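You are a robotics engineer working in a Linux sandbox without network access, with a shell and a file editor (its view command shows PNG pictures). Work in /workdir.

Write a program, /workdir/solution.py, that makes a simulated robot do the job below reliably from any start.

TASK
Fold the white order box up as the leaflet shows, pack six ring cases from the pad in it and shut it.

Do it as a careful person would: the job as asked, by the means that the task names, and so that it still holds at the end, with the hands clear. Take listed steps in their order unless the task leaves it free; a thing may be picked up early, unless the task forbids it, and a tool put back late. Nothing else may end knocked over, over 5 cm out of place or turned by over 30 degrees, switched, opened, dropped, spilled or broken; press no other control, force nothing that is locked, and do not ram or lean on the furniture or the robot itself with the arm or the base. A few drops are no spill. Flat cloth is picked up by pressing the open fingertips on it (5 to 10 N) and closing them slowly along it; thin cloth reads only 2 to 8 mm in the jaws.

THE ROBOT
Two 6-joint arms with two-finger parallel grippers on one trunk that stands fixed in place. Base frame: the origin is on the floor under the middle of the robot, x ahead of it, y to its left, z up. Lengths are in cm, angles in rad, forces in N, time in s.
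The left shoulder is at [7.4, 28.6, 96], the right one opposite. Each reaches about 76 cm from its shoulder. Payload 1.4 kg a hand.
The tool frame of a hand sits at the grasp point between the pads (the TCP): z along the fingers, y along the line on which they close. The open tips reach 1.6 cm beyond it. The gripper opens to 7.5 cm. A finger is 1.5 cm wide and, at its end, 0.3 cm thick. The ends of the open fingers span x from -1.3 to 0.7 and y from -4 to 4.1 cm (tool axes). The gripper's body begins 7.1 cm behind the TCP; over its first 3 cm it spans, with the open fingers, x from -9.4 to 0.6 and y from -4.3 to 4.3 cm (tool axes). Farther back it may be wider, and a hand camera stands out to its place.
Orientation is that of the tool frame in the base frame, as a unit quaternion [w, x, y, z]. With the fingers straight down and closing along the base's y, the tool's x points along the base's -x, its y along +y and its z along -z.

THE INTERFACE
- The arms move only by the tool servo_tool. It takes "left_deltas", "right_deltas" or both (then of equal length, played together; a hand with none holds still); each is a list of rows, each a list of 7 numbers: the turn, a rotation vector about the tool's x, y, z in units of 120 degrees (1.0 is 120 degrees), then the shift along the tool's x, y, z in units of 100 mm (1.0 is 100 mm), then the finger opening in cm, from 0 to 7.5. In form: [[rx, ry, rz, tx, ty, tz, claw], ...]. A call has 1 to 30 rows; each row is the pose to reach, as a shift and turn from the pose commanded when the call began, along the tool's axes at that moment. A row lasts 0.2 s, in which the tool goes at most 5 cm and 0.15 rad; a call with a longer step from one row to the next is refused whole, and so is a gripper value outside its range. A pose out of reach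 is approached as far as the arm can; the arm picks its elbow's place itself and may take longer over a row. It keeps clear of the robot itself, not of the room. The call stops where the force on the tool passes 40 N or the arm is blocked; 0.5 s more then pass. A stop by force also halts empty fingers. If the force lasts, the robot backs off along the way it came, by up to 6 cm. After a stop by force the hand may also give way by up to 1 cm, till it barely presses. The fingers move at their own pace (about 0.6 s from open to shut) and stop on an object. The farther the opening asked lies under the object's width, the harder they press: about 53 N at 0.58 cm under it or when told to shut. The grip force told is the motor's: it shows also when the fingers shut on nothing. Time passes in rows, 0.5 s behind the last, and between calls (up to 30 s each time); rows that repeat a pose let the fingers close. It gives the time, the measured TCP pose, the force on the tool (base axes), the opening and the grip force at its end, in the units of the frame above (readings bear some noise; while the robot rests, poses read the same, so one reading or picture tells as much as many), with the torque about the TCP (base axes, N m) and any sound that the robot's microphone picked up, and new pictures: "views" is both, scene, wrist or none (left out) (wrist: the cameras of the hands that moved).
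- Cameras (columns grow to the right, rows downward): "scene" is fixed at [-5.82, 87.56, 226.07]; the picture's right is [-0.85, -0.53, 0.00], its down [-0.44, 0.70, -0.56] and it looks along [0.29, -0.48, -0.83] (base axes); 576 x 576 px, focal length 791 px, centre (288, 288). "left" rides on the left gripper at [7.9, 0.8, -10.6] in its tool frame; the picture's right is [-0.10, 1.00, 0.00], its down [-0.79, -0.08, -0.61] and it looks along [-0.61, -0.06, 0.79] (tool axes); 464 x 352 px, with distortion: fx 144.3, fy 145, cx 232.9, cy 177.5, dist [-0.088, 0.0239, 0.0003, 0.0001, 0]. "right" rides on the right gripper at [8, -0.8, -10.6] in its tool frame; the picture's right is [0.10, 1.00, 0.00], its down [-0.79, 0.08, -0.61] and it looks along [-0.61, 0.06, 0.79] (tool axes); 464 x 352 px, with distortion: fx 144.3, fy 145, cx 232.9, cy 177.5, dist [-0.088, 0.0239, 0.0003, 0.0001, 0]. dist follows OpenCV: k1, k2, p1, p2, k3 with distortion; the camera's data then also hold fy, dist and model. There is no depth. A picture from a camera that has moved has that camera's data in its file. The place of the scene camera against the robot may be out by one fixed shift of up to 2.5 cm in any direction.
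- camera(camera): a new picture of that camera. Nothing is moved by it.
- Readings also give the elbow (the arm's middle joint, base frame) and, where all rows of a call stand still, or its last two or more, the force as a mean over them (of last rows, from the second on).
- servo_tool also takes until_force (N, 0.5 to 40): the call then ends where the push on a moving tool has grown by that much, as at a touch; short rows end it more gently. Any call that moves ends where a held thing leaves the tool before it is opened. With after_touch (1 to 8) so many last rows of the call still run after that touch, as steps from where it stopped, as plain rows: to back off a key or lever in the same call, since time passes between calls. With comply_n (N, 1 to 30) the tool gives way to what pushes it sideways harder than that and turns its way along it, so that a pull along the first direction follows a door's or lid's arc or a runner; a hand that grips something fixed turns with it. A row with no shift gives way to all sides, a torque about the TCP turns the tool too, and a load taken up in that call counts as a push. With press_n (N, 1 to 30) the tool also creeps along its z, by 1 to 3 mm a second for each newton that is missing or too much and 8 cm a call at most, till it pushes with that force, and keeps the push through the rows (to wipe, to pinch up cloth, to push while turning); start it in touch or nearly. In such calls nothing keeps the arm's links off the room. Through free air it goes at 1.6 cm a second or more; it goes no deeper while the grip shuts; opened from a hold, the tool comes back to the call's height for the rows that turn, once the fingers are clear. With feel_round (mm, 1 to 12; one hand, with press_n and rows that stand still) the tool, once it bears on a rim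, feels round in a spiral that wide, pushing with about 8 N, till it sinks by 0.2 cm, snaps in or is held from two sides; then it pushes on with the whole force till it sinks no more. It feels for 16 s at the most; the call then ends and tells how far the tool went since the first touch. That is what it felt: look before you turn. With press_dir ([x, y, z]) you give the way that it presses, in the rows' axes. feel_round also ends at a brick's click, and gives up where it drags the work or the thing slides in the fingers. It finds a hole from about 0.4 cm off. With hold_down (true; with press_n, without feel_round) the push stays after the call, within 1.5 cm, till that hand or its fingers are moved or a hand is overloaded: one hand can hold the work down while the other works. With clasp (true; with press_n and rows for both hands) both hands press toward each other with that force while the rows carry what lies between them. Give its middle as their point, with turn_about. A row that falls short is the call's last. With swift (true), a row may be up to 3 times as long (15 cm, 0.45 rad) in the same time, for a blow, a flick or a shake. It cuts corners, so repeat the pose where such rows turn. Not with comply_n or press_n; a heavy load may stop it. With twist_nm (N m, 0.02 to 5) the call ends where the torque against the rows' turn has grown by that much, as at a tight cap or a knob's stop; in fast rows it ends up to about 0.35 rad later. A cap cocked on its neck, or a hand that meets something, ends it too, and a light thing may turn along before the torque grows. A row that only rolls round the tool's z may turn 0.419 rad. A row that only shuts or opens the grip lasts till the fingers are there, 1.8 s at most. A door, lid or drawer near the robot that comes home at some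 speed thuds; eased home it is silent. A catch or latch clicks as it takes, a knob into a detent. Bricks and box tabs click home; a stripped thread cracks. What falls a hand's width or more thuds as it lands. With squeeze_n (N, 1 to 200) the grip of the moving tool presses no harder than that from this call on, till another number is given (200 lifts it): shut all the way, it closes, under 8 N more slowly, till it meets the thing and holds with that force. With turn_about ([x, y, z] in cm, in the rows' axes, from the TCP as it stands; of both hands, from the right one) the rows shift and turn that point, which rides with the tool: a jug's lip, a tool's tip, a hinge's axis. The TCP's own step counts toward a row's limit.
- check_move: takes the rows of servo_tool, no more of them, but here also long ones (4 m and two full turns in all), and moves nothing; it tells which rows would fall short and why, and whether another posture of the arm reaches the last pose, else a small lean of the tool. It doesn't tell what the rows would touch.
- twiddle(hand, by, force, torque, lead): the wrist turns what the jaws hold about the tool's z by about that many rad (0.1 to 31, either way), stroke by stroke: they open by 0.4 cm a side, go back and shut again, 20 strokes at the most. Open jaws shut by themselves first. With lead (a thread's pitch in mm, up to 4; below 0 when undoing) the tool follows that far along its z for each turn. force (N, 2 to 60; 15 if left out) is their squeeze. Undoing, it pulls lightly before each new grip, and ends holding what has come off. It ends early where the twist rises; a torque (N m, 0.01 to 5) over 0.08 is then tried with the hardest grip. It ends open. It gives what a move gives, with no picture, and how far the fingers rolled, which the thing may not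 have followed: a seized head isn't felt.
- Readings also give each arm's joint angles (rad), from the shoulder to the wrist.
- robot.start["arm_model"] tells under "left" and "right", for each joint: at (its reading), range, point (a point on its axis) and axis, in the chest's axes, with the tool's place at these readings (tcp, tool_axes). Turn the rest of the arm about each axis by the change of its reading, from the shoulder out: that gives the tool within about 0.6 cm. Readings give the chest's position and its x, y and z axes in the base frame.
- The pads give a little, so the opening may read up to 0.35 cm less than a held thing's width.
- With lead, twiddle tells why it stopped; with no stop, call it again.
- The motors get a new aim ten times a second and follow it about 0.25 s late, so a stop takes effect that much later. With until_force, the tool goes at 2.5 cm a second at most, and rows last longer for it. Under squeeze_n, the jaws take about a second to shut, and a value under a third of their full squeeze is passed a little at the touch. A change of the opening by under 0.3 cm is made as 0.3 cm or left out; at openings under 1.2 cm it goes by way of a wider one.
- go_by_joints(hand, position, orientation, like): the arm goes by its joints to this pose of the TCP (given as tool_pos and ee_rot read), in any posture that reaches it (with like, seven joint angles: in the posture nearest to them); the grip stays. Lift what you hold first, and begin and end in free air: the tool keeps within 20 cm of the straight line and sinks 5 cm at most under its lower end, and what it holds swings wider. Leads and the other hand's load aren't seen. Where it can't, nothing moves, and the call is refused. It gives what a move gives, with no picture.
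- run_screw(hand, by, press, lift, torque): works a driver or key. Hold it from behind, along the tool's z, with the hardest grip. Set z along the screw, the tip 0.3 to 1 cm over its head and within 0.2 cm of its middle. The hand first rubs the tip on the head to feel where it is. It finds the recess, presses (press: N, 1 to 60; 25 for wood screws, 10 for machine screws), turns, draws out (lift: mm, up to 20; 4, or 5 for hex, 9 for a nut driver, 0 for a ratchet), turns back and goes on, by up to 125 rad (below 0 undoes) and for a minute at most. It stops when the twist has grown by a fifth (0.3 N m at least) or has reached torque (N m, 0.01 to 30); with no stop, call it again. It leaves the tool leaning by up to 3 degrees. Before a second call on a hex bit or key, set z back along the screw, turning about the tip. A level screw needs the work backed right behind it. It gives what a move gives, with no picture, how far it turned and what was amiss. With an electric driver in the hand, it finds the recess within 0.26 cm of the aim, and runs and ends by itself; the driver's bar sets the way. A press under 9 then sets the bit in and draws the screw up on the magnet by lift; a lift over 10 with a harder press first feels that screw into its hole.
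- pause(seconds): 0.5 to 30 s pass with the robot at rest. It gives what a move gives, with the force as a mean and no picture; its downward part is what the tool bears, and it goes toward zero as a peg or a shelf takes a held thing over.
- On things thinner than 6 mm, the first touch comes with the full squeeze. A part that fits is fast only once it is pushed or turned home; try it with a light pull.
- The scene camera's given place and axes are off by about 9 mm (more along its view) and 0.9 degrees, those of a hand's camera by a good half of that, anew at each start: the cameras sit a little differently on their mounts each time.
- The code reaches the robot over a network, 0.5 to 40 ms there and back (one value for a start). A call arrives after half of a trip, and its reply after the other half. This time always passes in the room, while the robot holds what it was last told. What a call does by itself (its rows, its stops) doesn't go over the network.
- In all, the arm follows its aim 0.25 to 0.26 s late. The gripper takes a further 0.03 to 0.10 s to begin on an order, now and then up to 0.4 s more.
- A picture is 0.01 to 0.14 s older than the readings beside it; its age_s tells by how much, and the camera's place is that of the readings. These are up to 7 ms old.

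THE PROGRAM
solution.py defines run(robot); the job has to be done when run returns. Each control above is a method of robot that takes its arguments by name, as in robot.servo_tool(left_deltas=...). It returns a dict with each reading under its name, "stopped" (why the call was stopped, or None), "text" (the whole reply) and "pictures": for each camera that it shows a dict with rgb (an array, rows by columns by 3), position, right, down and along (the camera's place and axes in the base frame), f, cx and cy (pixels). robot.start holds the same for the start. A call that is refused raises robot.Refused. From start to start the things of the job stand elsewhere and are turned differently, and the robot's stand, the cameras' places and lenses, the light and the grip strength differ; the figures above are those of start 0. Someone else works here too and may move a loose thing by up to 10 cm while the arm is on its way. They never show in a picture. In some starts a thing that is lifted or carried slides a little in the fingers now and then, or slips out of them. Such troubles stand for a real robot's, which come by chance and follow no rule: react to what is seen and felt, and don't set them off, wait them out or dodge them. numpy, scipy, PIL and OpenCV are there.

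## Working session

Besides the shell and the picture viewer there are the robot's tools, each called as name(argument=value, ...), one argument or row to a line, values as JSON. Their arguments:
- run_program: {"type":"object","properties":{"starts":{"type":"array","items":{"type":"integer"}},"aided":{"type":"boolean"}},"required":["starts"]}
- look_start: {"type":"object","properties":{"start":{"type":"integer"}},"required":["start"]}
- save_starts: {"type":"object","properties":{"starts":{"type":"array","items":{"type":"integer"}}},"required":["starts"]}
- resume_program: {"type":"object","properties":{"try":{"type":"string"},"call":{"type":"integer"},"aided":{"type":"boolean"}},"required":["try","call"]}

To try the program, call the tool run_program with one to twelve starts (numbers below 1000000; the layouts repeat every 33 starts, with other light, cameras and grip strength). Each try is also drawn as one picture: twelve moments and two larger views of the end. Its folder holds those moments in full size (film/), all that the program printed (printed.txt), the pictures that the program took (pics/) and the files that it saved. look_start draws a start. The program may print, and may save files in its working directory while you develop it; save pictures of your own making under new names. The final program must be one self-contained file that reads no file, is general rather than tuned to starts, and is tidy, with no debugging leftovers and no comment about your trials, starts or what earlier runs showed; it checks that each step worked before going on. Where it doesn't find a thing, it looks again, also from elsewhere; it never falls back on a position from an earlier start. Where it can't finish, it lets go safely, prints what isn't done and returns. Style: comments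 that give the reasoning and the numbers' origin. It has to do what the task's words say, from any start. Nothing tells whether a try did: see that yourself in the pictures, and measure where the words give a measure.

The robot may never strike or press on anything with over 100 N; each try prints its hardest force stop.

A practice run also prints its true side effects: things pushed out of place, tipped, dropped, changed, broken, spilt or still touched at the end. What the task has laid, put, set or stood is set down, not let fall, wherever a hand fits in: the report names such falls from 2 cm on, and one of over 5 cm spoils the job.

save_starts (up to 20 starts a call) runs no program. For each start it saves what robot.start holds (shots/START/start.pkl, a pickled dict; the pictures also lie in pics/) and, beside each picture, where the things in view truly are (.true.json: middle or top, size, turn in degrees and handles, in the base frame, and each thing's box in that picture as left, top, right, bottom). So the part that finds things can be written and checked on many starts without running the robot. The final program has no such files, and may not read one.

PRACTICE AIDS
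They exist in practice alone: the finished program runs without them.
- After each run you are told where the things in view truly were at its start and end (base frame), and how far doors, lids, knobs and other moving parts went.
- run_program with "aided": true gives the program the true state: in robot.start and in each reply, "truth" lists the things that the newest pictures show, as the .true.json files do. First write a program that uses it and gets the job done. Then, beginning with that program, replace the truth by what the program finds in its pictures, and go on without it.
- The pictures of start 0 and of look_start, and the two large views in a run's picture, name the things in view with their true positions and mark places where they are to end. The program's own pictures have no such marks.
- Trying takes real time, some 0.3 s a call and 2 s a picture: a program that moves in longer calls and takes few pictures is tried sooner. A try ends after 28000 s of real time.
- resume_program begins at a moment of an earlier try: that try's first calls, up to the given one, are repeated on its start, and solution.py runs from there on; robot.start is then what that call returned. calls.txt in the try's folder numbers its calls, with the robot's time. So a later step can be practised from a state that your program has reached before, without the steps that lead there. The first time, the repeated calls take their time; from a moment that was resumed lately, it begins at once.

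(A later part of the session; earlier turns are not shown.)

```bash
cd /workdir; cat src/d_crease.py src/f_tray.py
```

```text
# ------------------------------------------------------------------------------------------- creases

INNER, MIDDLE, OUTER = 1, 0, -1
NEAREST = 29.5                                  # at a smaller x the left hand meets the robot's trunk

# name: middle of the crease, the way out along the flat panel, the panel's width
LEVEL_CREASES = {
    'left side': ((-SIDE_X, 0), (-1, 0), SIDE_WIDTH), 'right side': ((SIDE_X, 0), (1, 0), SIDE_WIDTH),
    'left lid wing': ((-WING_X, 22), (-1, 0), WING_WIDTH), 'right lid wing': ((WING_X, 22), (1, 0), WING_WIDTH),
    'lid flap': ((0, FLAP_Y), (0, 1), FLAP_END - FLAP_Y),
    'inner wall': ((0, INNER_Y), (0, -1), INNER_Y - INNER_END),
    'front wall': ((0, FRONT_Y), (0, -1), FRONT_Y - INNER_END)}


class Crease:
    """Poses of a hand in the upright plane across a level crease.

    u runs from the crease out along the flat panel, z up from the table. The fingers close in that plane.
    A positive lean lifts the outer finger: the hand's body leans in over the box.
    """

    def __init__(self, arm, box, name, flip, along=0.0, slant=0.0):
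        self.arm, self.box, self.name, self.flip, self.along, self.slant = arm, box, name, flip, along, slant
        self.middle, self.way_out, self.width = LEVEL_CREASES[name]

    @property
    def out(self):
        return self.box.axes @ [*self.way_out, 0]

    @property
    def origin(self):
        return self.box.at(*self.middle) + self.along * np.cross(UP, self.out)

    @property
    def angle(self):
        return self.box.angles[self.name]

    def pose(self, u, z, lean, gap, finger=INNER, press=0.0, on=None, inward=0.0):
        """Waypoint with the end of `finger` at (u, z), pushing down and inward through the finger `on`."""
        out = self.out
        closing = out * cos(lean) + UP * sin(lean)
        R = tool_axes(out * sin(lean) - UP * cos(lean), self.flip * closing) @ turn([0, -np.radians(self.slant), 0])
        middle = self.origin + out * u + UP * z + closing * finger * gap / 2
        at = middle - closing * (finger if on is None else on) * (gap + CARD) / 2
        return self.arm.aim(middle, R, gap, -press * UP - inward * out, at)

    def now(self):
        """u and z of the inner finger's end, and the lean, as read."""
        middle, R = self.arm.tip()
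        closing = self.flip * R[:, 1]
        inner = middle - closing * self.arm.width / 2 - self.origin
        return inner @ self.out, inner[2], np.degrees(np.arcsin(closing[2]))

    def hover(self):
        return self.pose(1, 9, 0, OPEN, MIDDLE)

    def most_lean(self, limit=40):
        """How far the hand can lean in over this crease; below 0 if it cannot work here at all."""
        if min(map(self.arm.slack, (self.hover(), self.pose(0, CARD, -1, 6, press=21, inward=3)))) < 0.02:
            return -1
        for lean in range(2, limit + 1, 2):
            if min(self.arm.slack(self.pose(-3.5 * sin(lean), 3.5 * cos(lean), lean, 0, press=4)),
                   self.arm.slack(self.pose(0, CARD, lean, 4.5, press=21))) < 0.02:
                return lean - 2
        return limit


def creases(arm, box, name):
    """The places along a crease, and the ways round, at which a hand may work."""
    # A finger widens to 10 cm on one side. Between standing ears or wings the hand keeps to the other side.
    if name == 'lid flap' or 'side' in name and box.angles[name.replace('side', 'back ear')] > 30:
        shifts = (3.5,)
    else:
        shifts = (0, -5, 5) if 'side' in name else (0, -2, 2)
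    flips = (int(np.sign(LEVEL_CREASES[name][0][0])),) if 'wing' in name else (1, -1)     # away from the flap
    return [Crease(arm, box, name, flip, flip * shift) for shift in shifts for flip in flips]


def best_crease(rig, box, name, lean):
    """The crease as the left hand can lean over it most freely; it has to allow `lean` and lie on the table."""
    arm = rig.left
    options = [c for c in creases(arm, box, name) if c.origin[0] > max(NEAREST, rig.edge + 1.5)]
    c = max(need(options, f'the {name}'),
            key=lambda c: c.most_lean(58) + 10 * min(arm.slack(c.hover()), 0.3) - 0.1 * abs(c.along))
    need(c.most_lean(58) >= lean, f'the {name}')
    return c


def lift(rig, box, name):
    """Start a flat panel: pinch it between its edge and a fingertip pressed on it, and tip it up.

    The pinch is only as hard as the pressed fingertip's friction, hence the firm press and the push inward.
    """
    c, press = best_crease(rig, box, name, 22), 21
    edge = c.width * cos(c.angle)
    wide, tight, top = edge + 1.2, edge - 0.5, c.most_lean(50)

    def astride(z, gap, share=0.0):
        tilt = 2.5 - np.degrees(np.arcsin(CARD / gap))        # one finger stands on the card, one beside it
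        return c.pose(edge + 0.9 - (wide - gap) / 2, z, tilt, gap, OUTER, share * press, 0.3, 3 * (share > 0))

    rig.travel(c.arm, c.hover())
    if rig.move(c.arm, *[astride(z, wide) for z in (2.5, 1.5, 1.5, 0.7, 0.1)],
                *[astride(0, wide, share) for share in (0.35, 0.7, 1, 1)], *[astride(0, tight, 1)] * 3):
        u, _, tilt = c.now()
        hold = edge - c.arm.width               # from the crease to the inner finger

        def raised(angle, gap, force):
            return c.pose(u + hold * (cos(angle) - 1) - CARD / 2 * sin(angle),
                          hold * sin(angle) + CARD / 2 * (1 + cos(angle)), angle + tilt, gap, press=force)

        way = [*[raised(a, tight, press) for a in [*np.arange(1, top, 7), *[top] * 4]],
               raised(top, tight + 1, press / 3), c.pose(u - 0.5, 1.2, top / 2, OPEN)]
        rig.move(c.arm, *[w for w in way if c.arm.slack(w) > -0.02] or [c.arm.sent])
    rig.fly(c.arm, c.pose(-1.5, 2.5, 0, OPEN), c.hover())


def clamp(rig, c, bite=3.6):
    """Close the fingers on a raised panel so that it stands up between them. Gives the fingers' height."""
    L, angle = c.width, min(c.angle, 90)
    edge, bite = L * cos(angle), min(L * sin(max(angle, 8)), L - 1.3, bite)
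    middle = max(edge - 2.95, 0.5 * edge)       # the outer finger comes down 0.8 cm or more outside the edge
    if angle < 35:                              # a low edge needs the fingers right down on the table
        way = [c.pose(middle, z, -3, OPEN, MIDDLE) for z in (4, 1.5, 0.8, 0.2)]
        way += [c.pose(middle, CARD / 2, -3, OPEN, MIDDLE, press) for press in (3.5, 7, 10)]
        way += [c.pose(edge - gap, CARD, -2.3, gap, press=10, on=0.3) for gap in (6, 5)]
    else:
        low = max(0.6, L * sin(angle) - bite)
        way = [c.pose(middle, low + z, 0, OPEN, MIDDLE) for z in (4.4, 2, 0.5, 0)]
        way += [c.pose(edge + CARD / 2, low, 0, gap, OUTER) for gap in (6, 5)]
    for gap in (4.4, 3.8, 3.2, 2.6, 2.1, 1.7, 1.3, 0.9, 0.6, 0.3):
        # The edge stays where it met the outer pad, so the hand rises as the panel does.
        up = max(angle, np.degrees(np.arctan2(bite + CARD, gap - CARD)))
        way += [c.pose(L * cos(up) + CARD / 2, max(0, L * sin(up) - bite), 0, gap, OUTER, 5 * (angle < 35), INNER)]
    way += [c.pose(0, L - bite + 0.6 * (angle < 35), 0, 0)] * 3 + [c.pose(0, L - bite, 0, 0)]
    rig.travel(c.arm, c.hover())
    rig.move(c.arm, *way) or rig.move(c.arm, *way[-6:])
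    c.box.angles[c.name] = max(c.angle, 48)
    return L - bite


def unclamp(rig, c, height):
    """Let the panel spring back between the opening fingers, following it so that it doesn't shove the box."""
    way = []
    for angle in np.linspace(90, c.angle, 5):
        gap = CARD + max(0, c.width * sin(angle) - height) * cos(angle) / sin(angle)
        way += [c.pose(c.width * cos(angle) + CARD / 2, height, 0, gap, OUTER)]
    edge = c.width * cos(angle)
    rig.fly(c.arm, *way, *[c.pose(edge + u, height, 0, gap, OUTER) for u, gap in ((0.6, 4), (1.2, 6), (1.2, 6))], c.hover())


def stand(rig, box, name):
    """Set a raised panel upright. One that was folded right over before then stays so."""
    options = creases(rig.left, box, name)
    if name in SIDES:                           # a shallow grip clears the ears
        options += [Crease(rig.left, box, name, flip) for flip in (1, -1)]
    options = [c for c in options if c.most_lean(2) >= 0 and c.origin[0] > NEAREST - 2]
    c, folded = min(need(options, f'the {name}'), key=lambda c: abs(c.along)), box.angles[name] > 50
    height = clamp(rig, c, 2)
    if folded:
        box.angles[name] = 85
    unclamp(rig, c, height)


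def overbend(rig, box, name):
    """Fold a raised panel right over onto the card, since a crease springs back to 0.57 of its angle.

    The jaws lean it in as far as the wrist allows. Then they open a little and the outer fingertip presses it
    down, steeply enough for friction to keep the box in place. The same way leads back.
    """
    c = best_crease(rig, box, name, 34)
    height, most = clamp(rig, c, 1.5 if 'side' in name else 1.2), c.most_lean(54)
    leaning = [c.pose(-height * sin(a), height * cos(a), a, 0, press=a / 15) for a in np.linspace(0, most, 8)]
    rig.move(c.arm, *leaning)
    u, z, lean = c.now()
    r = min(z / cos(lean), height)              # from the crease to the fingertips, as the panel truly sits
    hinge = u + r * sin(lean)

    def at(angle, force):
        gap = 0 if angle <= 90 + most else CARD + 0.2 + (c.width - r) * sin(angle - 90 - most)
        return c.pose(hinge + r * cos(angle), CARD / 2 + r * sin(angle), most, gap, OUTER, force, inward=force / 10)

    way = [at(90 + most, 7), at(90 + most, 9), at(100 + most, 10), at(158, 11)]
    way = [w for w in way + [at(170, 12)] * 8 + way[::-1] if c.arm.slack(w) > -0.02]
    rig.move(c.arm, *way, *leaning[::-1])
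    box.angles[name] = 90
    unclamp(rig, c, height)


def carry(rig, box, path):
    """Take the box by a raised side wall and slide it through the places in `path`."""
    def way(c, height):
        # Raised a little, the card drags less.
        return [Crease(c.arm, place, c.name, c.flip, c.along).pose(0, height + 0.6, 0, 0) for place in path]

    options = [c for name in SIDES for c in creases(rig.left, box, name) if c.angle > 6 and c.origin[0] > NEAREST - 3]
    c = need(next((c for c in sorted(options, key=lambda c: (c.angle < 35, abs(c.along), -c.arm.slack(c.hover())))
                   if c.most_lean(2) >= 0 and rig.clear(c.arm, way(c, 0) + way(c, 8)[-1:])), None), 'a side wall')
    height = clamp(rig, c)
    rig.move(c.arm, *way(c, height), *way(c, height)[-1:] * 2)
    box.x, box.y, box.yaw = path[-1].x, path[-1].y, path[-1].yaw
    unclamp(rig, c, height)


# ---------------------------------------------------------------------------------------------- tray

# Points on the four edges of the wedge that the shut fingers form, from TIP in tool axes.
WEDGE = np.array([[x, y * (0.3 + 0.27 * h), -h] for h in np.arange(0, 5, 0.1) for x in (0.8, -0.6 - 1.1 * h)
                  for y in (1, -1)])


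def hand_axes(box, over_x, over_y, plate):
    """Fingers down, the body leaning over toward the box's +X and +Y, the broad side toward the azimuth `plate`."""
    along = -box.axes @ [np.tan(np.radians(over_x)), np.tan(np.radians(over_y)), 1]
    return tool_axes(along, np.cross(box.axes @ [cos(plate), sin(plate), 0], along))


def touch_from_behind(box, name, spot, R):
    """Where the shut fingers' end is when they touch a panel's outside at `spot` or at its rim.

    Also gives the place of the touch, in the flat blank, and the panel's normal.
    """
    face, t = box.panel_poses()[name]
    wedge = WEDGE @ R.T @ face + [*spot, 0]
    touching = max(wedge[within(PANELS[name][3], wedge)], key=lambda p: p[2])
    return face @ [*spot, -touching[2]] + t, touching, face[:, 2]


@contextmanager
def holding_floor(rig, arm, box, off_middle=5):
    """The shut fingers press the floor panel on the table: the right hand's at its front, the left's at its back."""
    s = -arm.side
    spot = box.at(-1, off_middle * s, CARD)

    def way(R):
        # The robot calls an arm blocked when it is some 11 cm short of its aim, so a soft posture presses less.
        give = np.linalg.norm(arm.forward(arm.aim(spot, R, 0, -UP))[0] - arm.forward(arm.aim(spot, R, 0))[0])
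        return ([arm.aim(spot + z * UP, R, 0) for z in (10, 6, 3, 1.5, 0.8, 0.3)] +
                [arm.aim(spot, R, 0, -f * UP) for f in np.linspace(0, min(22, 9.3 / give), 6)])

    options = product((20, 30, 40), (-5, -15, -25, -35), (0, -40))
    down = need(rig.first_clear(arm, (way(hand_axes(box, x, y * s, plate * s)) for y, x, plate in options)), 'the floor panel')
    rig.travel(arm, down[0])
    rig.move(arm, *down[1:])
    try:
        yield
    finally:
        rig.fly(arm, *down[-3::-2], down[0])


def fold_ear(rig, box, name):
    """Push an ear round with the shut fingertips, far past square since it springs back.

    The hand leans out past the ear's end, to push low and far from the crease. A push on the top edge would
    bend the side wall in past upright, and the ear's lower corner would jam on the floor.
    """
    arm, top = (rig.left, 165) if name in BACK_EARS else (rig.right, 150)
    side, _, _, outline = PANELS[name]
    start, standing, signs = box.angles[name], box.angles[side], np.sign(outline[0])
    spot = signs * [SIDE_X + 1.8, EAR_Y + 3.6]
    angles = np.r_[np.arange(start - 20, top, 8), [top] * 10, np.linspace(top, 0.6 * top - 15, 6)]
    sides = standing + np.interp(angles, np.array([0, 20, 90, 150]) + start / 4, [0, 8, 4, -6])

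    def way(R):
        tips, pushes = [], []
        for angle, upright in zip(angles, sides):
            tip, touching, normal = touch_from_behind(box.folded({name: angle, side: upright}), name, spot, R)
            moment = np.interp(angle - start, [-1, 0, 20, 150 - start], [0, 2, 6, 10])
            tips += [tip]
            pushes += [normal * moment / max(2.5, abs(touching[1]) - EAR_Y)]
        return ([arm.aim(tips[0] * [1, 1, 0] + (TABLE + z) * UP, R, 0) for z in (10, 6)] +
                [arm.aim(tip, R, 0, push) for tip, push in zip(tips, pushes)] +
                [arm.aim(tips[-1] * [1, 1, 0] + (TABLE + z) * UP, R, 0) for z in (6, 10)])

    s = signs[1]
    options = (product((-30, -40, -20, -50), (40, 30), (35, 60)) if signs[0] > 0 else
               product((0, 10, -10), (40, 30, 20), (60, 90, 45)))
    ways = (way(hand_axes(box, x, y * s, plate * s)) for x, y, plate in options)
    first, *rest = need(rig.first_clear(arm, ways), f'the {name}')
    rig.travel(arm, first)
    rig.move(arm, *rest) or rig.rise(arm)
    box.angles[name] = 0.565 * top


def front_way(rig, box, poses, places):
    """Waypoints at the front wall, for the first of the right hand's places and slants that has them all in reach."""
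    for along, slant in places:
        c = Crease(rig.right, box, 'front wall', -1, along, slant)
        if rig.clear(c.arm, poses(c)):
            return c, poses(c)
    raise OutOfReach('the front wall is out of reach')


def raise_front(rig, box):
    """Lift the free edge of the front strip on the outer pad and carry it up to the ears."""
    def poses(c):
        L = c.width

        def at(u, z, press=0.0, inward=0.0):
            return c.pose(u, z, -35, 4, OUTER, press, None, inward)

        way = [at(L + 1.5, z) for z in (10, 5, 2.5, 1.2, 0.5, 0.3)] + [at(u, 0.3) for u in (L + 0.5, L - 0.5)]
        way += [at(r * cos(a), 0.3 + r * sin(a), -2 * cos(a), 1.5 + 1.5 * sin(a))
                for a, r in zip(np.linspace(0, 105, 16), np.linspace(L - 1.2, 8, 16))]
        return way + [way[-1]] * 8 + [at(u, z) for u, z in ((0, 8), (2, 8), (4, 8), (6, 8), (8, 12))]

    with holding_floor(rig, rig.left, box):
        c, way = front_way(rig, box, poses, ((along, slant) for slant in range(0, 45, 5) for along in (0, -3)))
        rig.travel(c.arm, way[0])
        rig.move(c.arm, *way[1:]) or rig.rise(c.arm)
    box.angles['front wall'] = 49


def roll_poses(c):
    """Turn the inner wall over and down with the inner fingertip and pinch it to the front wall.

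    The fingertip has to stay on the wall's face: were the wall's end to get onto the pad, it would jam there.
    """
    bent = c.box.angles['inner wall']
    if bent < 60:                               # the fingertip first pushes the whole strip upright
        def touch(front, inner, off=0.3):
            heading = front + inner
            return (5.6 * cos(front) + 3.3 * cos(heading) + off * sin(heading),
                    5.6 * sin(front) + 3.3 * sin(heading) - off * cos(heading) + CARD / 2)

        u, z = touch(c.angle, bent, 2.5)
        steps = [(u + 0.5, 11, -40, 5, 0, 0), (u + 0.5, max(z, 6), -40, 5, 0, 0)]
        steps += [(*touch(c.angle + share * (86 - c.angle), bent + 12 * share), -40, 5, 0, 3 * share)
                  for share in np.linspace(0, 1, 5)]
        steps += [(-1.8, 8.3, -40, 6, 1, 3), (-2.4, 8, -38, 6, 2, 2.5), (-3, 7.5, -33, 5.6, 3, 2), (-3.3, 6.8, -26, 5, 4.5, 1)]
    else:                                       # it is bent over already, so the outer finger raises the front wall
        steps = [(1.5, 12, -40, 6, 0, 0), (1.5, 7.4, -40, 6, 0, 0), (-1, 7.4, -40, 6, 0, 0.5), (-3.2, 7.2, -40, 6, 0, 1.5),
                 (-3.6, 6.6, -28, 5, 1, 2)]
    steps += [(-3.3, 5.8, -18, 4.6, 5.5, 0), (-3.1, 4.8, -10, 4, 6, 0), (-2.8, 3.8, -4, 3.5, 7, 0), *[(-2.6, 2.4, 0, 3.1, 9, 0)] * 3]
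    return ([c.pose(u, z, lean, gap, press=press, inward=inward) for u, z, lean, gap, press, inward in steps] +
            [c.pose(0.3, 2, 0, gap, OUTER, press) for gap, press in
             ((2.6, 11), (2.2, 12), (1.8, 12), (1.8, 12), (1.8, 4), (1, 2), (1, 2))])


def press_tabs(rig, c):
    """Press on the pinched wall's top until its tabs click into the floor, which takes about 20 N."""
    arm, box = rig.left, c.box
    Y = FRONT_Y - c.now()[0] - 0.3              # the ridge is next to the pinching hand's inner finger

    def way(X, over_y):
        spot, R = box.at(X, Y, 5.4), hand_axes(box, 10, over_y, 60)
        return ([arm.aim(spot + z * UP, R, 0) for z in (4, 2, 1, 0.3)] +
                [arm.aim(spot, R, 0, -f * UP) for f in (4, 10, 16, 21, 25, 28)])

    aside = arm.aim(box.at(6, 3, 11), hand_axes(box, 5, 15, 60), 0)
    rig.fly(arm, aside)
    down = need(rig.first_clear(arm, (way(X, over_y) for over_y in (0, 10, 20) for X in (5, 7, 8.5, 3))), 'the wall top')
    rig.fly(arm, down[0])
    rig.move(arm, *down[1:])
    rig.fly(arm, *down[-3::-2], down[0], aside)


def lock_front(rig, box):
    """Roll the front strip over the ears and press it home. The right hand slants to leave the left one room."""
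    with holding_floor(rig, rig.left, box):
        c, way = front_way(rig, box, roll_poses, ((-7, 20), (-5, 20), (-4, 25), (-7, 30), (-3, 30), (-5, 35), (-7, 40), (-3, 20)))
        rig.travel(c.arm, way[0])
        rig.move(c.arm, *way[1:])
    try:
        if c.arm.width < 1.6:
            press_tabs(rig, c)
    finally:
        rig.fly(c.arm, *[c.pose(u, z, lean, gap, OUTER) for u, z, lean, gap in
                         ((0.5, 2.5, 0, 2), (1, 3, 0, 3.5), (2, 5, -10, 6), (3.5, 9, -20, OPEN), (5, 13, -20, OPEN))])
```

```bash
cd /workdir; cat src/j_job.py; cat dev.py
```

```text
# ----------------------------------------------------------------------------------------------- job

class Job:
    """The steps of the leaflet, each checked in pictures and repeated where it has not worked."""

    def __init__(self, rig):
        self.rig, self.left, self.right = rig, rig.left, rig.right
        self.box = self.pad = self.farthest = None
        self.home = 14                          # the y at which the box suits both arms best

    # ---- looking

    def fit(self, views, loose=(), reach=4, swing=12):
        """Update the box from some views. False if they don't show it clearly."""
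        clues = [Clues(view) for view in views]
        box = follow(self.box, clues, loose, reach, swing)
        share, count = agreement(box, clues)
        report('fit', self.box, box, loose, share, count)
        if share < 0.48 or count < 40 * len(views):       # the right place has 0.5 to 0.75, a wrong one under 0.45
            return False
        self.box = box
        return True

    def look(self, arm, Y, loose=(), height=13):
        """Find the box and the angles of the `loose` creases from two places near this part of it.

        If the box is not about where it was, the hand looks from higher up, and for a box of any shape.
        """
        others = [name for name in SIDES + FRONT_EARS + BACK_EARS if name not in loose]
        for attempt, (rise, aside) in enumerate(((0, 6), (5, 8), (3, 3), (7, 11))):
            points = [self.box.at(0, Y, height + rise) + [-1, y, 0] for y in (-aside, aside)]
            points.sort(key=lambda point: np.linalg.norm(point - arm.tip()[0]))
            views = [overview(self.rig, arm, point) for point in points]
            keep('look', views, self.box)
            if self.fit(views, loose) or self.fit(views, loose, 13, 30) or attempt and self.fit(views, [*loose, *others], 13, 30):
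                return self.box.angles
        raise Trouble('the box is not to be seen')

    def look_for_pad(self):
        """Find the pad's outline, which the box has to keep off."""
        views = []
        for y in (-12, -27, -42, 3, 18):
            views += [overview(self.rig, self.right, np.array([max(38, self.rig.edge + 11), y, TABLE + 19]))]
            self.pad = find_pad(views, self.rig.edge)
            if len(views) > 1 and self.pad is not None:
                log('pad', self.pad.round(1).tolist())
                return self.rig.park(self.right)
        raise Trouble('the pad is not to be seen')

    # ---- making room

    def room(self, box):
        """How far the box could move toward the pad, and how far away from the robot."""
        points = np.concatenate([EDGES[name][:, :3] @ R.T + t for name, (R, t) in box.panel_poses().items()])
        rim = np.concatenate([np.linspace(a, b, 25) for a, b in zip(self.pad, np.roll(self.pad, 1, 0))])
        low = points[points[:, 2] < TABLE + 3.6, None, :2] - rim              # lower than the cases' tops
        # Behind the box stands its leaflet. The table is taken to be free only as far as the blank lay, or 57 cm.
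        return np.min(low[..., 1], where=abs(low[..., 0]) < 2, initial=99), self.farthest - points[:, 0].max()

    def suits(self, box, steps, margin):
        to_pad, to_leaflet = self.room(box)
        if to_pad < self.pad_room - 1.5 * (1 - margin) or to_leaflet < 1.5 * (margin - 1) or box.x < self.rig.edge + 6:
            return False
        try:
            for step in steps:
                step(Rehearsal(self.rig, margin), box.folded({}))
        except OutOfReach:
            return False
        return True

    @property
    def pad_room(self):
        return 1.6 if self.box.angles['wall top'] else 4      # until the front is locked a hand works in front of it

    def best_place(self, steps, unsuited):
        """The place nearest to the usual one at which the steps can be done."""
        usual, places = max(41, self.rig.edge + 9.5), []
        for x, yaw in product(usual + np.arange(-6, 9.1, 1.5), range(-32, 33, 8)):
            least = self.home - self.room(self.box.moved(x, self.home, yaw))[0] + self.pad_room + 0.01
            places += [self.box.moved(x, y, yaw) for y in {max(y, least) for y in self.home + np.array([-6, 0, 6])}]
        places = [box for box in places if all(apart(box, other) > 2.5 for other in unsuited)]
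        places.sort(key=lambda box: abs(box.x - usual) + 0.4 * abs(box.y - self.home) + 0.15 * abs(box.yaw))
        return need(next((box for margin in (1, 0.3) for box in places if self.suits(box, steps, margin)), None), 'every place for the box')

    def slide_to(self, goal):
        """Slide the box to a place, or a part of the way."""
        box = self.box
        if box.yaw - goal.yaw > 70:             # a half turn goes by stages, with the lid passing on the robot's side
            goal = box.moved(self.rig.edge + 16, max(box.y, self.home), box.yaw - 60)
        path = []
        for place in np.linspace([box.x, box.y, box.yaw], [goal.x, goal.y, goal.yaw], 3 + int(apart(box, goal)))[1:]:
            path += [box.moved(*place)]
            path[-1].y += np.clip(1 - self.room(path[-1])[0], 0, len(path))
        handles = sorted(SIDES, key=lambda name: -box.angles[name])
        for step in [partial(carry, path=path)] + [partial(lift, name=name) for name in handles if box.angles[name] < 12] + [
                partial(carry, path=path[:len(path) // 2])]:
            try:
                return step(self.rig, box)
            except OutOfReach:
                continue
        raise Trouble('the box cannot be moved')

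    def place(self, *steps, unsuited=()):
        """Bring the box to where these steps can be done, unless it is there."""
        for _ in range(10):
            self.rig.park(self.right, self.left)
            if all(apart(self.box, other) > 1.2 for other in unsuited) and self.suits(self.box, steps, 0):
                return
            goal = self.best_place(steps, unsuited)
            log('place', self.box.x, self.box.y, self.box.yaw, '->', goal.x, goal.y, goal.yaw)
            self.look(self.left, 0, SIDES)
            self.slide_to(goal)
            self.look(self.left, 0, SIDES)
        raise Trouble('the box could not be put in a place to work at')

    def attempt(self, step, **options):
        """Do a step. If it turns out to be out of reach, move the box instead."""
        try:
            step(self.rig, self.box, **options)
            return True
        except OutOfReach as why:
            log('  cannot', step.__name__, why)
            self.place(partial(step, **options), unsuited=[self.box.folded({})])
            return False

    # ---- the leaflet's steps

    def start_panel(self, name, Y, goal):
        """Get a flat panel off the table, up to an angle of `goal`."""
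        for _ in range(10):
            angle = self.look(self.left, Y, [name])[name]
            if angle > goal:
                return
            self.attempt(stand if angle > 6 and goal > 10 else roll_onto if name in WINGS else lift, name=name)
        raise Trouble(f'the {name} does not come off the table')

    def fold_square(self, name, Y, goal):
        """Fold a panel until it rests about square."""
        for _ in range(6):
            self.start_panel(name, Y, 15)
            if self.box.angles[name] > goal:
                return
            if self.attempt(overbend, name=name):
                goal -= 3                       # a further try gains little
        raise Trouble(f'the {name} does not stay up')

    def fold_ears(self, names, goal):
        holder, arm, Y = (self.right, self.left, 12) if names == BACK_EARS else (self.left, self.right, -10)

        def fold_both(rig, box):
            with holding_floor(rig, getattr(rig, holder.name), box):
                for name in names:
                    fold_ear(rig, box, name)

        unsuited = []
        for _ in range(4):
            self.place(fold_both, unsuited=unsuited)
            try:
                with holding_floor(self.rig, holder, self.box):
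                    for slack in (0, 0, 0, 3, 6, 9):
                        angles = self.look(arm, Y, SIDES + names)
                        name = min(names, key=angles.get)
                        if angles[name] > goal - slack:
                            return self.rig.park(arm)
                        fold_ear(self.rig, self.box, name)
                    self.rig.park(arm)
            except OutOfReach as why:
                log('  cannot', why)
                unsuited += [self.box.folded({})]
        raise Trouble('the ears do not stay folded in')

    def stand_sides(self):
        """Folding an ear pulls its side wall outward."""
        self.rig.park(self.right)
        for tried in range(5):
            angles = self.look(self.left, 0, SIDES)
            name = min(SIDES, key=angles.get)
            if angles[name] > (80, 80, 77, 74, 70)[tried]:
                return
            self.attempt(stand, name=name)
        raise Trouble('the side walls do not stay up')

    def close_front(self):
        strip = ['front wall', 'inner wall']
        for _ in range(8):
            self.rig.park(self.left)
            angles = self.look(self.right, -8, SIDES + FRONT_EARS + strip)
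            if angles['front wall'] > 82:       # it would spring back if it were not locked
                self.box.angles |= dict.fromkeys(SIDES + FRONT_EARS + strip + ['wall top'], 90)
                return
            self.box.angles['wall top'] = 0
            if min(angles[name] for name in FRONT_EARS) < 65:
                self.fold_ears(FRONT_EARS, 74)
            elif min(angles[name] for name in SIDES) < 73:
                self.stand_sides()
            elif angles['front wall'] + angles['inner wall'] < 9:
                self.rig.park(self.right)
                self.attempt(lift, name='inner wall')
            else:
                self.rig.park(self.right)
                clicks = self.rig.clicks
                self.attempt(raise_front if angles['front wall'] < 32 else lock_front)
                if self.rig.clicks > clicks:
                    self.box.angles |= dict.fromkeys(SIDES + FRONT_EARS + strip + ['wall top'], 90)
        raise Trouble('the front wall does not lock')

    def raise_lid(self):
        hinges = ['back wall', 'lid']

        def all_at_the_lid(rig, box):
            with holding_floor(rig, rig.right, box, 2):
                start_lid(rig, box)
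                raise_back(rig, box)
            packing_plan(rig, box)
            shut_lid(rig, box)

        for goal in (84, 90, 93):
            angles = self.look(self.left, 12, BACK_EARS, 17)
            if min(angles[name] for name in BACK_EARS) < goal:                # the back wall would jam on them
                self.fold_ears(BACK_EARS, goal)
            self.place(all_at_the_lid)
            with holding_floor(self.rig, self.right, self.box, 2):
                for _ in range(3):
                    angles = self.look(self.left, 28, hinges + ['lid flap'], 15)
                    if angles['back wall'] + angles['lid'] > 5:
                        raise_back(self.rig, self.box)
                        break
                    start_lid(self.rig, self.box)
            if self.look(self.right, -2, hinges + ['lid flap'])['back wall'] > 25:
                return
            self.rig.park(self.right)
        raise Trouble('the back wall does not stay up')

    def fold(self):
        self.place(*[partial(overbend, name=name) for name in SIDES], partial(lift, name='inner wall'))
        for name in sorted(SIDES, key=lambda name: -self.box.angles[name]):
            self.fold_square(name, 0, 80)
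        self.start_panel('inner wall', -9, 10)
        self.fold_ears(BACK_EARS, 86)
        self.fold_ears(FRONT_EARS, 76)
        self.stand_sides()
        self.close_front()
        log('FRONT DONE')
        self.rig.park(self.right)
        self.start_panel('lid flap', 24, 38)
        for name in WINGS:
            self.start_panel(name, 22, 7)
        for name in WINGS:
            self.fold_square(name, 22, 83)
        log('WINGS DONE')
        self.home = 4
        self.raise_lid()

    # ---- packing and shutting

    def cases_in(self, view):
        """The ring cases that a view shows in the box and those outside it, each as centre and yaw."""
        inside, outside = [], []
        for centre, yaw, score in find_cases(view):
            X, Y, _ = self.box.local(centre)
            off_pad = -cv2.pointPolygonTest(self.pad, centre[:2].tolist(), True)
            if abs(X) < SIDE_X and abs(Y) < BACK_Y:
                inside += [(centre, yaw)]
            elif off_pad < 1 or score > 0.6 and (off_pad < 12 or np.hypot(X, Y) < 25):        # other things are blue, too
                outside += [(centre, yaw)]
        return inside, outside

    def next_case(self):
        """The case outside the box that is nearest to the arm, so that the hand's camera passes over none."""
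        middle = np.r_[self.pad.mean(0), TABLE + 17]
        for point in (middle - [7, 0, 0], middle + [-12, 10, 0], middle + [2, -6, 0], self.box.at(-8, -14, 19), self.box.at(8, -12, 19)):
            cases = self.cases_in(overview(self.rig, self.right, point))[1]
            if cases:
                return min(cases, key=lambda case: np.linalg.norm(case[0] - self.right.root))

    def pack_one(self, centre, yaw, index):
        """Try to bring a case to the place with this index. True if it was held until it stood there."""
        rig, arm = self.rig, self.right
        for _ in range(3):                      # look again from close by, in case it has been moved
            heading, slant, there = choose_grip(arm, centre, yaw, packing_plan(rig, self.box)[index][2])
            rig.travel(arm, case_grip(arm, centre, heading, slant, OPEN, 7))
            cases = self.cases_in(rig.view(arm))[1]
            if not cases:
                return False
            before, (centre, yaw) = centre, min(cases, key=lambda case: np.linalg.norm(case[0] - centre))
            if np.linalg.norm(centre - before) < 2:
                break
        heading, slant, there = choose_grip(arm, centre, yaw, packing_plan(rig, self.box)[index][2])
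        report('case', centre, yaw, heading, slant, there)
        if not pick_case(rig, centre, heading, slant):
            return False
        for reach, swing in ((3, 8), (13, 30), (3, 8)):
            place, heading, _ = packing_plan(rig, self.box)[index]
            rig.travel(arm, case_grip(arm, place, heading, there, CASE - 0.4, 6.2))
            if not holds_case(arm):
                return False
            before, view = self.box, rig.view(arm)
            keep('over', [view], self.box)
            if self.fit([view], (), reach, swing) and apart(self.box, before) < 1.5:
                break
        set_case(rig, *packing_plan(rig, self.box)[index][:2], there)
        return True

    def count_cases(self):
        """The centres of the cases in the box."""
        self.look(self.right, -2, ['back wall', 'lid', 'lid flap'])
        views = [overview(self.rig, self.right, self.box.at(X, -1, 17)) for X in (7, 1)]
        keep('count', views, self.box)
        centres = []
        for centre, _ in sum((self.cases_in(view)[0] for view in views), []):
            if all(np.linalg.norm(centre - other) > 3 for other in centres):
                centres += [centre]
        return centres

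    def pack(self):
        free, set_down = list(range(6)), 0
        for _ in range(14):
            case = self.next_case()
            if case and free and self.pack_one(*case, free[0]):
                free, set_down = free[1:], set_down + 1
                if free:
                    continue
            centres = self.count_cases()        # one may have slipped from the fingers into the box
            log('count', [self.box.local(centre)[:2].round(1).tolist() for centre in centres])
            if len(centres) >= 6 or set_down >= 6 and not case:
                return
            free = [i for i, (place, *_) in enumerate(packing_plan(self.rig, self.box))
                    if all(abs(self.box.axes.T @ (centre - place)).max() > 4.3 for centre in centres)]
        raise Trouble('not all six ring cases are in the box')

    def shut(self):
        for _ in range(4):
            self.rig.park(self.right)
            shut_lid(self.rig, self.box)
            angles = self.look(self.right, -4, ['back wall', 'lid'])
            if min(angles['back wall'], angles['lid']) > 80:
                return
            self.look(self.right, -4, ['back wall', 'lid', 'lid flap'])
        raise Trouble('the lid does not stay shut')

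    def prepare(self):
        self.box = survey(self.rig)
        self.look_for_pad()
        self.farthest = 0
        self.farthest = max(57, self.rig.edge + 31, -self.room(self.box)[1])


def apart(a, b):
    """How far, roughly, the walls of one box are from those of another."""
    return np.hypot(a.x - b.x, a.y - b.y) + abs(a.yaw - b.yaw) / 4


def main(robot):
    job = Job(Rig(robot))
    stages = [('finding the things', job.prepare), ('folding', job.fold), ('packing', job.pack), ('shutting', job.shut)]
    try:
        while stages:
            stages[0][1]()
            log('DONE', stages[0][0])
            stages.pop(0)
    except (Trouble, robot.Refused) as trouble:
        print(f'Not done: {", ".join(name for name, _ in stages)}, because {trouble}.')
    for arm in job.rig.arms:
        try:
            job.rig.park(arm)
        except (Trouble, robot.Refused) as trouble:
            print(f'The {arm.name} hand is not parked, because {trouble}.')


# ---- dev hooks
import pickle, os, glob, sys, time
np.set_printoptions(precision=2, suppress=True, linewidth=200)
_LOG = open('log.txt', 'w', buffering=1)
DEV = {'spy': None, 'job': None, 'trace': {}, 'n0': 0, 't': 0}
def log(*a): print(*[round(float(v), 2) if isinstance(v, (float, np.floating)) else v for v in a], file=_LOG)
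TRUE = {'box': None, 'seen': set(), 'cases': []}
def note_truth(reply):
    DEV['t'] = reply.get('t', DEV['t'])
    if not reply.get('truth'): return
    box = TRUE['box'] = TRUE['box'] or Box(0, 0, 0); TRUE['seen'] = set(); TRUE['cases'] = []
    for t in reply['truth']:
        n = t['name']
        if n == 'white order box': box.x, box.y, box.yaw = *t['centre'][:2], (t['yaw'] + 90) % 360 - 90; TRUE['tilt'] = t.get('tilt', 0); TRUE['seen'].add('floor')
        elif n.startswith('white order box ') and 'now' in t: box.angles[n[16:]] = t['now']; TRUE['seen'].add(n[16:])
        elif n == 'ring case': TRUE['cases'].append((np.array(t['centre']), t['yaw'], t.get('tilt', 0)))
def short(n): return ''.join(w[0] for w in n.split())
def brief(box): return ' '.join('%s=%.0f' % (short(n), a) for n, a in box.angles.items() if abs(a) > 1.5)
def why(rig):
    return ' | '.join(l for l in rig.reply['text'].split('\n') if 'stopped' in l or 'reach' in l)[:170]
def stamp(): return '#%d/%.0fs' % (DEV['n0'] + (DEV['spy'].n if DEV['spy'] else 0), DEV['t'])
class Spy:
    """passes calls on, notes the truth, counts calls"""
    def __init__(s, robot): s.r = robot; s.start = robot.start; s.Refused = robot.Refused; s.n = 0; note_truth(robot.start); DEV['spy'] = s
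    def __getattr__(s, name):
        def call(**k):
            s.n += 1; r = getattr(s.r, name)(**k); note_truth(r)
            for l in r['text'].split('\n'):
                if any(w in l for w in ('click', 'thud', 'crack')): log('   SOUND', stamp(), l[:100])
            return r
        return call
def keep(tag, views, box):
    item = (tag, [(v.data, v.R, v.p, v.nudge.copy(), v.arm and v.arm.name) for v in views], box and (box.x, box.y, box.yaw, dict(box.angles)),
            TRUE['box'] and (TRUE['box'].x, TRUE['box'].y, TRUE['box'].yaw, dict(TRUE['box'].angles)), set(TRUE['seen']), list(TRUE['cases']), stamp())
    with open('kept.pkl', 'ab') as f: pickle.dump(item, f)
def save_state():
    j = DEV['job']
    if j is None or j.pad is None: return
    state = dict(arms=[(a.offsets, a.shift, a.mount, a.sent) for a in j.rig.arms], edge=j.rig.edge, pad=j.pad, far=j.farthest, home=j.home, box=(j.box.x, j.box.y, j.box.yaw, dict(j.box.angles)))
    with open('states.pkl', 'ab') as f: pickle.dump((DEV['n0'] + DEV['spy'].n, state), f)
def load_state(job, run, call):
    best = None
    with open('/workdir/runs/%s/states.pkl' % run, 'rb') as f:
        while True:
            try: n, state = pickle.load(f)
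            except EOFError: break
            if n <= call: best = state
    for a, v in zip(job.rig.arms, best['arms']): a.offsets, a.shift, a.mount = v[:3]; a.lost = True
    job.rig.edge, job.pad, job.farthest, job.home, job.box = best['edge'], best['pad'], best['far'], best['home'], Box(*best['box'])
    DEV['n0'] = call
    for a in job.rig.arms: job.rig.fly(a, a.sent)
def report(kind, *a):
    T = TRUE['box']
    if kind == 'fit':
        old, box, loose, share, count = a
        text = ' '.join('%s=%.0f%s' % (short(n), box.angles[n], '(%.0f)' % T.angles[n] if T and n in TRUE['seen'] and abs(T.angles[n] - box.angles[n]) > 2.5 else '' if not T or n in TRUE['seen'] else '?') for n in loose)
        if T: text += ''.join(' !%s=%.0f(%.0f)' % (short(n), box.angles[n], T.angles[n]) for n in TRUE['seen'] if n not in loose and abs(T.angles[n] - box.angles[n]) > 9)
        err = ' err %.1f %.1f %.1f' % (box.x - T.x, box.y - T.y, box.yaw - T.yaw) if T and 'floor' in TRUE['seen'] else ''
        log('  %s %s %.2f/%d at %.1f %.1f %.0f%s %s' % (stamp(), 'see' if share >= 0.48 else 'BAD', share, count, box.x, box.y, box.yaw, err, text))
    else:
        centre, yaw = a[:2]
        true = min(TRUE['cases'], key=lambda c: np.linalg.norm(c[0] - centre)) if TRUE['cases'] else None
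        log('  %s case' % stamp(), centre[:2].round(1), [round(float(v)) for v in a[1:]], *(['err', (centre - true[0])[:2].round(1), round((yaw - true[1] + 45) % 90 - 45)] if true else []))
def _announce(name):
    f = globals()[name]
    def g(rig, *a, **k):
        if not isinstance(rig, Rehearsal): save_state(); log(stamp(), name, *[v for v in [*a, *k.values()] if isinstance(v, str)])
        return f(rig, *a, **k)
    g.__name__ = name; globals()[name] = g
for _n in 'lift stand overbend carry fold_ear raise_front lock_front press_tabs roll_onto start_lid raise_back shut_lid pick_case set_case'.split(): _announce(_n)
_move = Rig.move
def _traced(self, arm, *way):
    n = DEV['trace'].get(sys._getframe(1).f_code.co_name)
    if not n: return _move(self, arm, *way)
    box = DEV['job'].box
    for i in range(0, len(way), n):
        ok = _move(self, arm, *way[i:i + n]); T = TRUE['box']
        ch = ' '.join('%s=%.0f' % (short(k), v) for k, v in T.angles.items() if k in TRUE['seen'] and abs(v - box.angles[k]) > 2.5) if T else ''
        log('      ', arm.name[0], box.local(arm.tip()[0]).round(1), 'w %.1f g %.0f' % (arm.width, arm.grip), ch, *(['mv', (T.at(0, 0) - box.at(0, 0))[:2].round(1), round(T.yaw - box.yaw)] if T else []))
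        if not ok: return False
    return True
Rig.move = _traced
_init = Job.__init__
def _job(self, rig): _init(self, rig); DEV['job'] = self
Job.__init__ = _job
```

```bash
cd /workdir; for s in 46 56; do echo == $s; grep -v resync runs/087_start$s/log.txt | cut -c1-170 | sed -n '4,200p' | grep -v BAD | head -75; done
```

```text
== 46
place 49.59 8.19 1.23 -> 41.0 14 -8
  #79/73s see 0.71/367 at 49.5 8.0 1 err 0.2 -0.0 -0.0 ls=-2 rs=1
#79/73s carry
#79/73s lift right side
#79/73s lift left side
  #89/91s see 0.70/365 at 50.1 8.1 1 err 0.3 0.1 -0.2 ls=3(6) rs=1
place 50.08 8.09 0.8 -> 41.0 14 -8
  #97/99s see 0.71/368 at 50.1 8.1 1 err 0.3 0.1 -0.0 ls=3(6) rs=1
#97/99s carry
#97/99s lift left side
  #107/116s see 0.63/398 at 50.5 8.0 1 err 0.3 0.1 0.7 ls=90(9) rs=1
place 50.48 8.03 0.66 -> 41.0 14 -8
  #115/124s see 0.71/367 at 50.5 8.0 1 err 0.3 0.1 0.6 ls=6(9) rs=0
#115/124s carry
#115/124s lift left side
  #125/142s see 0.70/369 at 51.0 7.9 0 err 0.3 0.0 0.2 ls=8 rs=0
place 51.03 7.94 0.2 -> 41.0 14 -8
  #133/150s see 0.70/370 at 51.1 8.0 0 err 0.4 0.1 0.3 ls=8(10) rs=1
#133/150s carry
  #144/169s see 0.68/377 at 40.5 14.3 -7 err 0.1 0.2 0.5 ls=45 rs=1
  #152/176s see 0.68/387 at 40.5 14.2 -8 err 0.1 0.1 0.5 ls=45
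#152/176s overbend left side
   STOP stopped in row 16 (left hand): the held thing left the tool; the commanded pose is now the measured one
  #165/206s see 0.63/406 at 41.2 14.1 -8 err 0.1 0.1 0.3 ls=95(74)
  #171/208s see 0.64/406 at 41.3 14.1 -7 err 0.2 0.1 0.7 rs=1 !ls=95(74)
#171/208s lift right side
   STOP stopped in row 12 (left hand): the force on the tool passed its limit at 40 N (the readings are from after the stop); the commanded pose is now the measured one
  #181/222s see 0.58/406 at 40.9 14.2 -8 err 0.4 0.0 0.4 rs=0 !ls=95(74)
#181/222s lift right side
  #191/241s see 0.59/410 at 40.4 14.2 -7 err 0.3 0.1 -0.5 rs=19 !ls=95(74)
#191/241s overbend right side
   STOP stopped in row 12 (left hand): the force on the tool passed its limit at 40 N (the readings are from after the stop); the commanded pose is now the measured one
  #204/266s see 0.60/408 at 40.8 14.3 -8 err 0.0 0.1 -0.3 rs=82 !ls=95(73)
  #210/268s see 0.60/353 at 41.0 14.4 -8 err 0.2 0.2 -0.1 iw=4(0) !ls=95(73)
#210/268s lift inner wall
  #220/282s see 0.59/343 at 41.0 14.7 -8 err 0.1 0.1 0.0 iw=18 !ls=95(73)
  #235/295s see 0.58/411 at 41.0 14.7 -8 err 0.1 0.1 0.0 ls=97(73) rs=128(81) lbe=1? rbe=-0?
#235/295s fold_ear right back ear
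  #245/312s see 0.59/402 at 40.8 14.7 -9 err -0.1 0.1 -0.6 ls=95(73) rs=128(71) lbe=2? rbe=84?
#245/312s fold_ear left back ear
  #255/328s see 0.61/398 at 41.0 14.6 -8 err 0.1 0.0 -0.3 ls=95(66) rs=128(71) lbe=-1? rbe=84?
#255/328s fold_ear left back ear
  #265/345s see 0.62/399 at 40.9 14.6 -8 err -0.0 0.0 -0.4 ls=95(66) rs=128(71) lbe=-0? rbe=-1?
#265/345s fold_ear right back ear
  #275/362s see 0.60/406 at 41.0 14.5 -9 err 0.1 0.0 0.5 ls=94(66) rs=129(71) lbe=-0? rbe=82?
#275/362s fold_ear left back ear
  #285/379s see 0.59/400 at 40.9 14.7 -9 err 0.0 0.2 0.4 ls=95(66) rs=129(71) lbe=0? rbe=84?
#285/379s fold_ear left back ear
  #306/411s see 0.63/388 at 40.9 14.6 -9 err 0.0 0.1 0.4 ls=66 rs=128(71) lbe=102 rbe=82?
#306/411s fold_ear right back ear
  #316/426s see 0.64/390 at 40.8 14.4 -9 err -0.1 0.0 -0.4 ls=66 rs=128(71) lbe=102? rbe=83?
#316/426s fold_ear right back ear
  #326/441s see 0.63/390 at 40.8 14.3 -10 err -0.1 0.1 -0.2 ls=66 rs=128(71) lbe=102? rbe=82?
#326/441s fold_ear right back ear
  #336/455s see 0.60/397 at 41.0 14.2 -10 err 0.1 0.1 -0.2 ls=95(65) rs=73 lbe=113(101) rbe=1?
#336/455s fold_ear right back ear
  #346/472s see 0.63/393 at 40.8 14.2 -10 err -0.1 0.1 -0.4 ls=66 rs=68 lbe=102? rbe=94?
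place 40.84 14.22 -10.43 -> 41.0 14 0
  #367/486s see 0.63/422 at 40.9 14.2 -10 err 0.0 0.0 -0.2 ls=66 rs=69
#367/486s carry
  #378/502s see 0.62/397 at 41.3 13.9 0 err 0.0 0.1 0.0 ls=72 rs=68
  #392/514s see 0.52/357 at 41.7 13.7 -0 err 0.4 -0.1 -0.1 ls=72 rs=68 lfe=0 rfe=1?
#392/514s fold_ear left front ear
  #402/536s see 0.59/374 at 41.7 13.8 0 err 0.4 -0.0 0.1 ls=66 rs=67 lfe=84? rfe=-0?
#402/536s fold_ear right front ear
  #412/553s see 0.57/366 at 41.6 13.8 0 err 0.3 0.0 0.2 ls=66 rs=66 lfe=80? rfe=90?
  #421/562s see 0.62/373 at 41.2 13.9 -0 err -0.1 0.2 -0.2 ls=66 rs=66
#421/562s stand left side
  #430/577s see 0.61/391 at 41.4 13.7 0 err 0.0 0.2 0.0 ls=75 rs=67
#430/577s stand right side
  #439/595s see 0.59/389 at 41.3 13.7 -1 err -0.0 0.0 -0.7 ls=75 rs=82
#439/595s stand left side
  #448/610s see 0.59/396 at 41.5 13.6 -1 err -0.0 0.2 0.5 ls=75 rs=82
  #456/618s see 0.58/395 at 41.8 13.4 -0 err 0.3 0.0 0.5 ls=75 rs=83 lfe=84 rfe=90 fw=-1 iw=18?
#458/626s raise_front
== 56
place 42.61 5.18 20.53 -> 41.0 14 0
  #84/81s see 0.72/361 at 42.6 5.1 21 err 0.0 -0.1 0.5 ls=-1 rs=-0
#84/81s carry
#84/81s lift right side
#84/81s lift left side
  #94/94s see 0.72/359 at 42.8 5.2 21 err -0.0 -0.0 0.6 ls=11 rs=-0
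place 42.8 5.19 20.57 -> 41.0 14 0
  #102/102s see 0.69/360 at 42.8 5.1 20 err -0.0 -0.1 0.4 ls=26(12) rs=-0
#102/102s carry
  #113/120s see 0.71/392 at 45.7 6.5 23 err -0.1 0.1 0.1 ls=13 rs=-0
place 45.69 6.51 23.06 -> 41.0 14 0
  #121/129s see 0.71/358 at 46.0 6.4 23 err 0.2 -0.0 0.1 ls=12 rs=0
#121/129s carry
  #132/148s see 0.65/412 at 40.1 14.3 1 err 0.1 0.1 -0.2 ls=98(48) rs=1
  #140/154s see 0.70/392 at 40.1 14.3 1 err 0.1 0.1 -0.4 ls=49
#140/154s overbend left side
  #151/185s see 0.67/407 at 40.3 14.1 0 err -0.0 0.0 0.3 ls=96(75)
  #157/187s see 0.66/407 at 40.4 14.2 1 err 0.1 0.1 0.5 rs=1 !ls=96(75)
#157/187s lift right side
  #167/206s see 0.66/403 at 39.9 14.1 -0 err -0.1 0.1 -0.0 rs=21 !ls=96(75)
#167/206s overbend right side
  #178/232s see 0.63/413 at 39.7 14.1 0 err 0.1 -0.0 0.1 rs=82 !ls=96(74)
  #184/234s see 0.62/356 at 39.9 14.0 0 err 0.3 -0.1 0.4 iw=3(-0) !ls=96(74)
#184/234s lift inner wall
   STOP stopped in row 12 (left hand): the force on the tool passed its limit at 40 N (the readings are from after the stop); the commanded pose is now the measured one
  #194/245s see 0.62/345 at 39.7 14.9 -0 err 0.2 -0.0 -0.2 iw=4(1) !ls=96(74)
#194/245s lift inner wall
   STOP stopped in row 12 (left hand): the force on the tool passed its limit at 40 N (the readings are from after the stop); the commanded pose is now the measured one
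  #204/254s see 0.63/356 at 39.5 15.4 -0 err 0.0 -0.1 -0.4 iw=5(1) !ls=96(74)
#204/254s lift inner wall
  #214/268s see 0.62/358 at 39.7 15.7 -1 err 0.2 -0.1 -0.6 iw=20 !ls=96(74)
  #229/282s see 0.63/432 at 39.5 15.8 -0 err -0.0 0.0 -0.4 ls=96(74) rs=128(80) lbe=1 rbe=-2?
#229/282s fold_ear right back ear
  #239/299s see 0.63/426 at 39.6 15.9 -0 err 0.1 0.1 0.5 ls=94(74) rs=74(71) lbe=1? rbe=-1?
#239/299s fold_ear right back ear
  #249/316s see 0.63/435 at 39.4 15.9 -1 err -0.1 0.1 0.2 ls=95(74) rs=65 lbe=1? rbe=93?
#249/316s fold_ear left back ear
  #259/334s see 0.64/434 at 39.5 15.8 -1 err -0.0 0.0 0.3 ls=94(65) rs=66 lbe=1? rbe=93?
#259/334s fold_ear left back ear
  #269/351s see 0.65/425 at 39.4 15.8 -1 err -0.1 0.0 0.2 ls=66 rs=66 lbe=100? rbe=92?
  #286/370s see 0.59/341 at 39.9 15.7 -0 err 0.4 -0.1 0.6 ls=62(65) rs=64 lfe=1 rfe=3?
#286/370s fold_ear left front ear
  #296/389s see 0.61/373 at 39.7 15.7 -0 err 0.2 -0.1 0.5 ls=62 rs=62 lfe=86? rfe=0?
#296/389s fold_ear right front ear
  #306/407s see 0.60/371 at 39.6 15.7 -1 err 0.1 -0.1 0.4 ls=62 rs=65 lfe=86? rfe=89?
  #315/416s see 0.67/408 at 39.4 15.8 -1 err -0.1 0.0 0.1 ls=63 rs=66
#315/416s stand left side
  #324/434s see 0.62/401 at 39.4 15.6 -1 err -0.1 0.0 -0.2 ls=76 rs=22(65)
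#324/434s stand right side
  #333/449s see 0.65/414 at 40.6 15.3 -0 err -0.1 0.1 -0.1 ls=75 rs=73
#333/449s stand right side
  #342/467s see 0.64/420 at 40.4 15.2 -1 err -0.1 0.0 -0.7 ls=75 rs=81
  #350/475s see 0.50/365 at 40.6 15.3 -0 err 0.1 0.1 -0.4 ls=75 rs=80 lfe=-3(88) rfe=83(90) fw=5(0) iw=63?
  #364/490s see 0.52/365 at 40.8 15.1 -0 err 0.4 -0.1 -0.5 ls=74 rs=80 lfe=86 rfe=89
  #375/507s see 0.51/378 at 40.8 15.2 -0 err 0.4 0.0 -0.4 ls=74 rs=81 lfe=83(88) rfe=-3(90) fw=4(0) iw=67?
  #407/542s see 0.48/275 at 40.6 15.4 -0 err 0.2 0.2 -0.4 ls=74 rs=79 lfe=81(88) rfe=85(90)
  #417/554s see 0.52/383 at 40.7 15.2 -0 err 0.3 -0.0 -0.5 ls=74 rs=81 lfe=83(88) rfe=85(90) fw=3(0) iw=68?
#418/559s raise_front
  #434/584s see 0.52/375 at 40.7 15.3 -0 err 0.3 0.1 -0.0 ls=73 rs=80 lfe=66(88) rfe=88 fw=57(47) iw=-0(20)
#435/591s lock_front
#442/606s press_tabs
  #456/623s see 0.62/337 at 40.8 15.6 -1 err 0.3 -0.1 0.2 ls=75 rs=80 lfe=29(88) rfe=90 fw=51 iw=56
  #469/639s see 0.59/294 at 40.7 15.6 -1 err 0.2 -0.1 0.4 ls=75 rs=128? lfe=59(88) rfe=88?
#469/639s fold_ear left front ear
  #491/669s see 0.49/325 at 40.9 15.0 -1 err 0.4 -0.7 0.2 ls=65 rs=81 lfe=93? rfe=92? !iw=56(75)
  #502/683s see 0.61/352 at 40.7 15.5 -1 err 0.2 -0.2 0.2 ls=66 rs=79 lfe=72(89) rfe=89 fw=40 iw=76
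  #509/693s see 0.58/414 at 40.6 15.6 -1 err 0.1 -0.1 0.3 ls=93(66) rs=80 !lfe=72(89)
#509/693s stand right side
  #518/711s see 0.58/415 at 40.5 15.7 -1 err 0.0 -0.1 0.1 ls=93(66) rs=82 !lfe=72(89)
  #532/725s see 0.49/329 at 40.8 15.9 -1 err 0.3 0.1 0.3 ls=65 rs=81 lfe=72(89) rfe=75(90) fw=42 iw=18(75)
  #546/737s see 0.50/443 at 40.5 15.7 -1 err 0.0 -0.1 0.0 ls=66 rs=81 lfe=88 rfe=90? lbe=99 rbe=92 !iw=18(75)
#546/737s stand left side
  #555/758s see 0.51/422 at 40.7 15.5 -1 err -0.2 -0.1 -0.1 ls=76 rs=81 !iw=18(75)
#555/758s stand left side
  #564/775s see 0.51/417 at 40.9 15.5 -1 err -0.0 0.0 -0.1 ls=76 rs=81 !iw=18(75)
```

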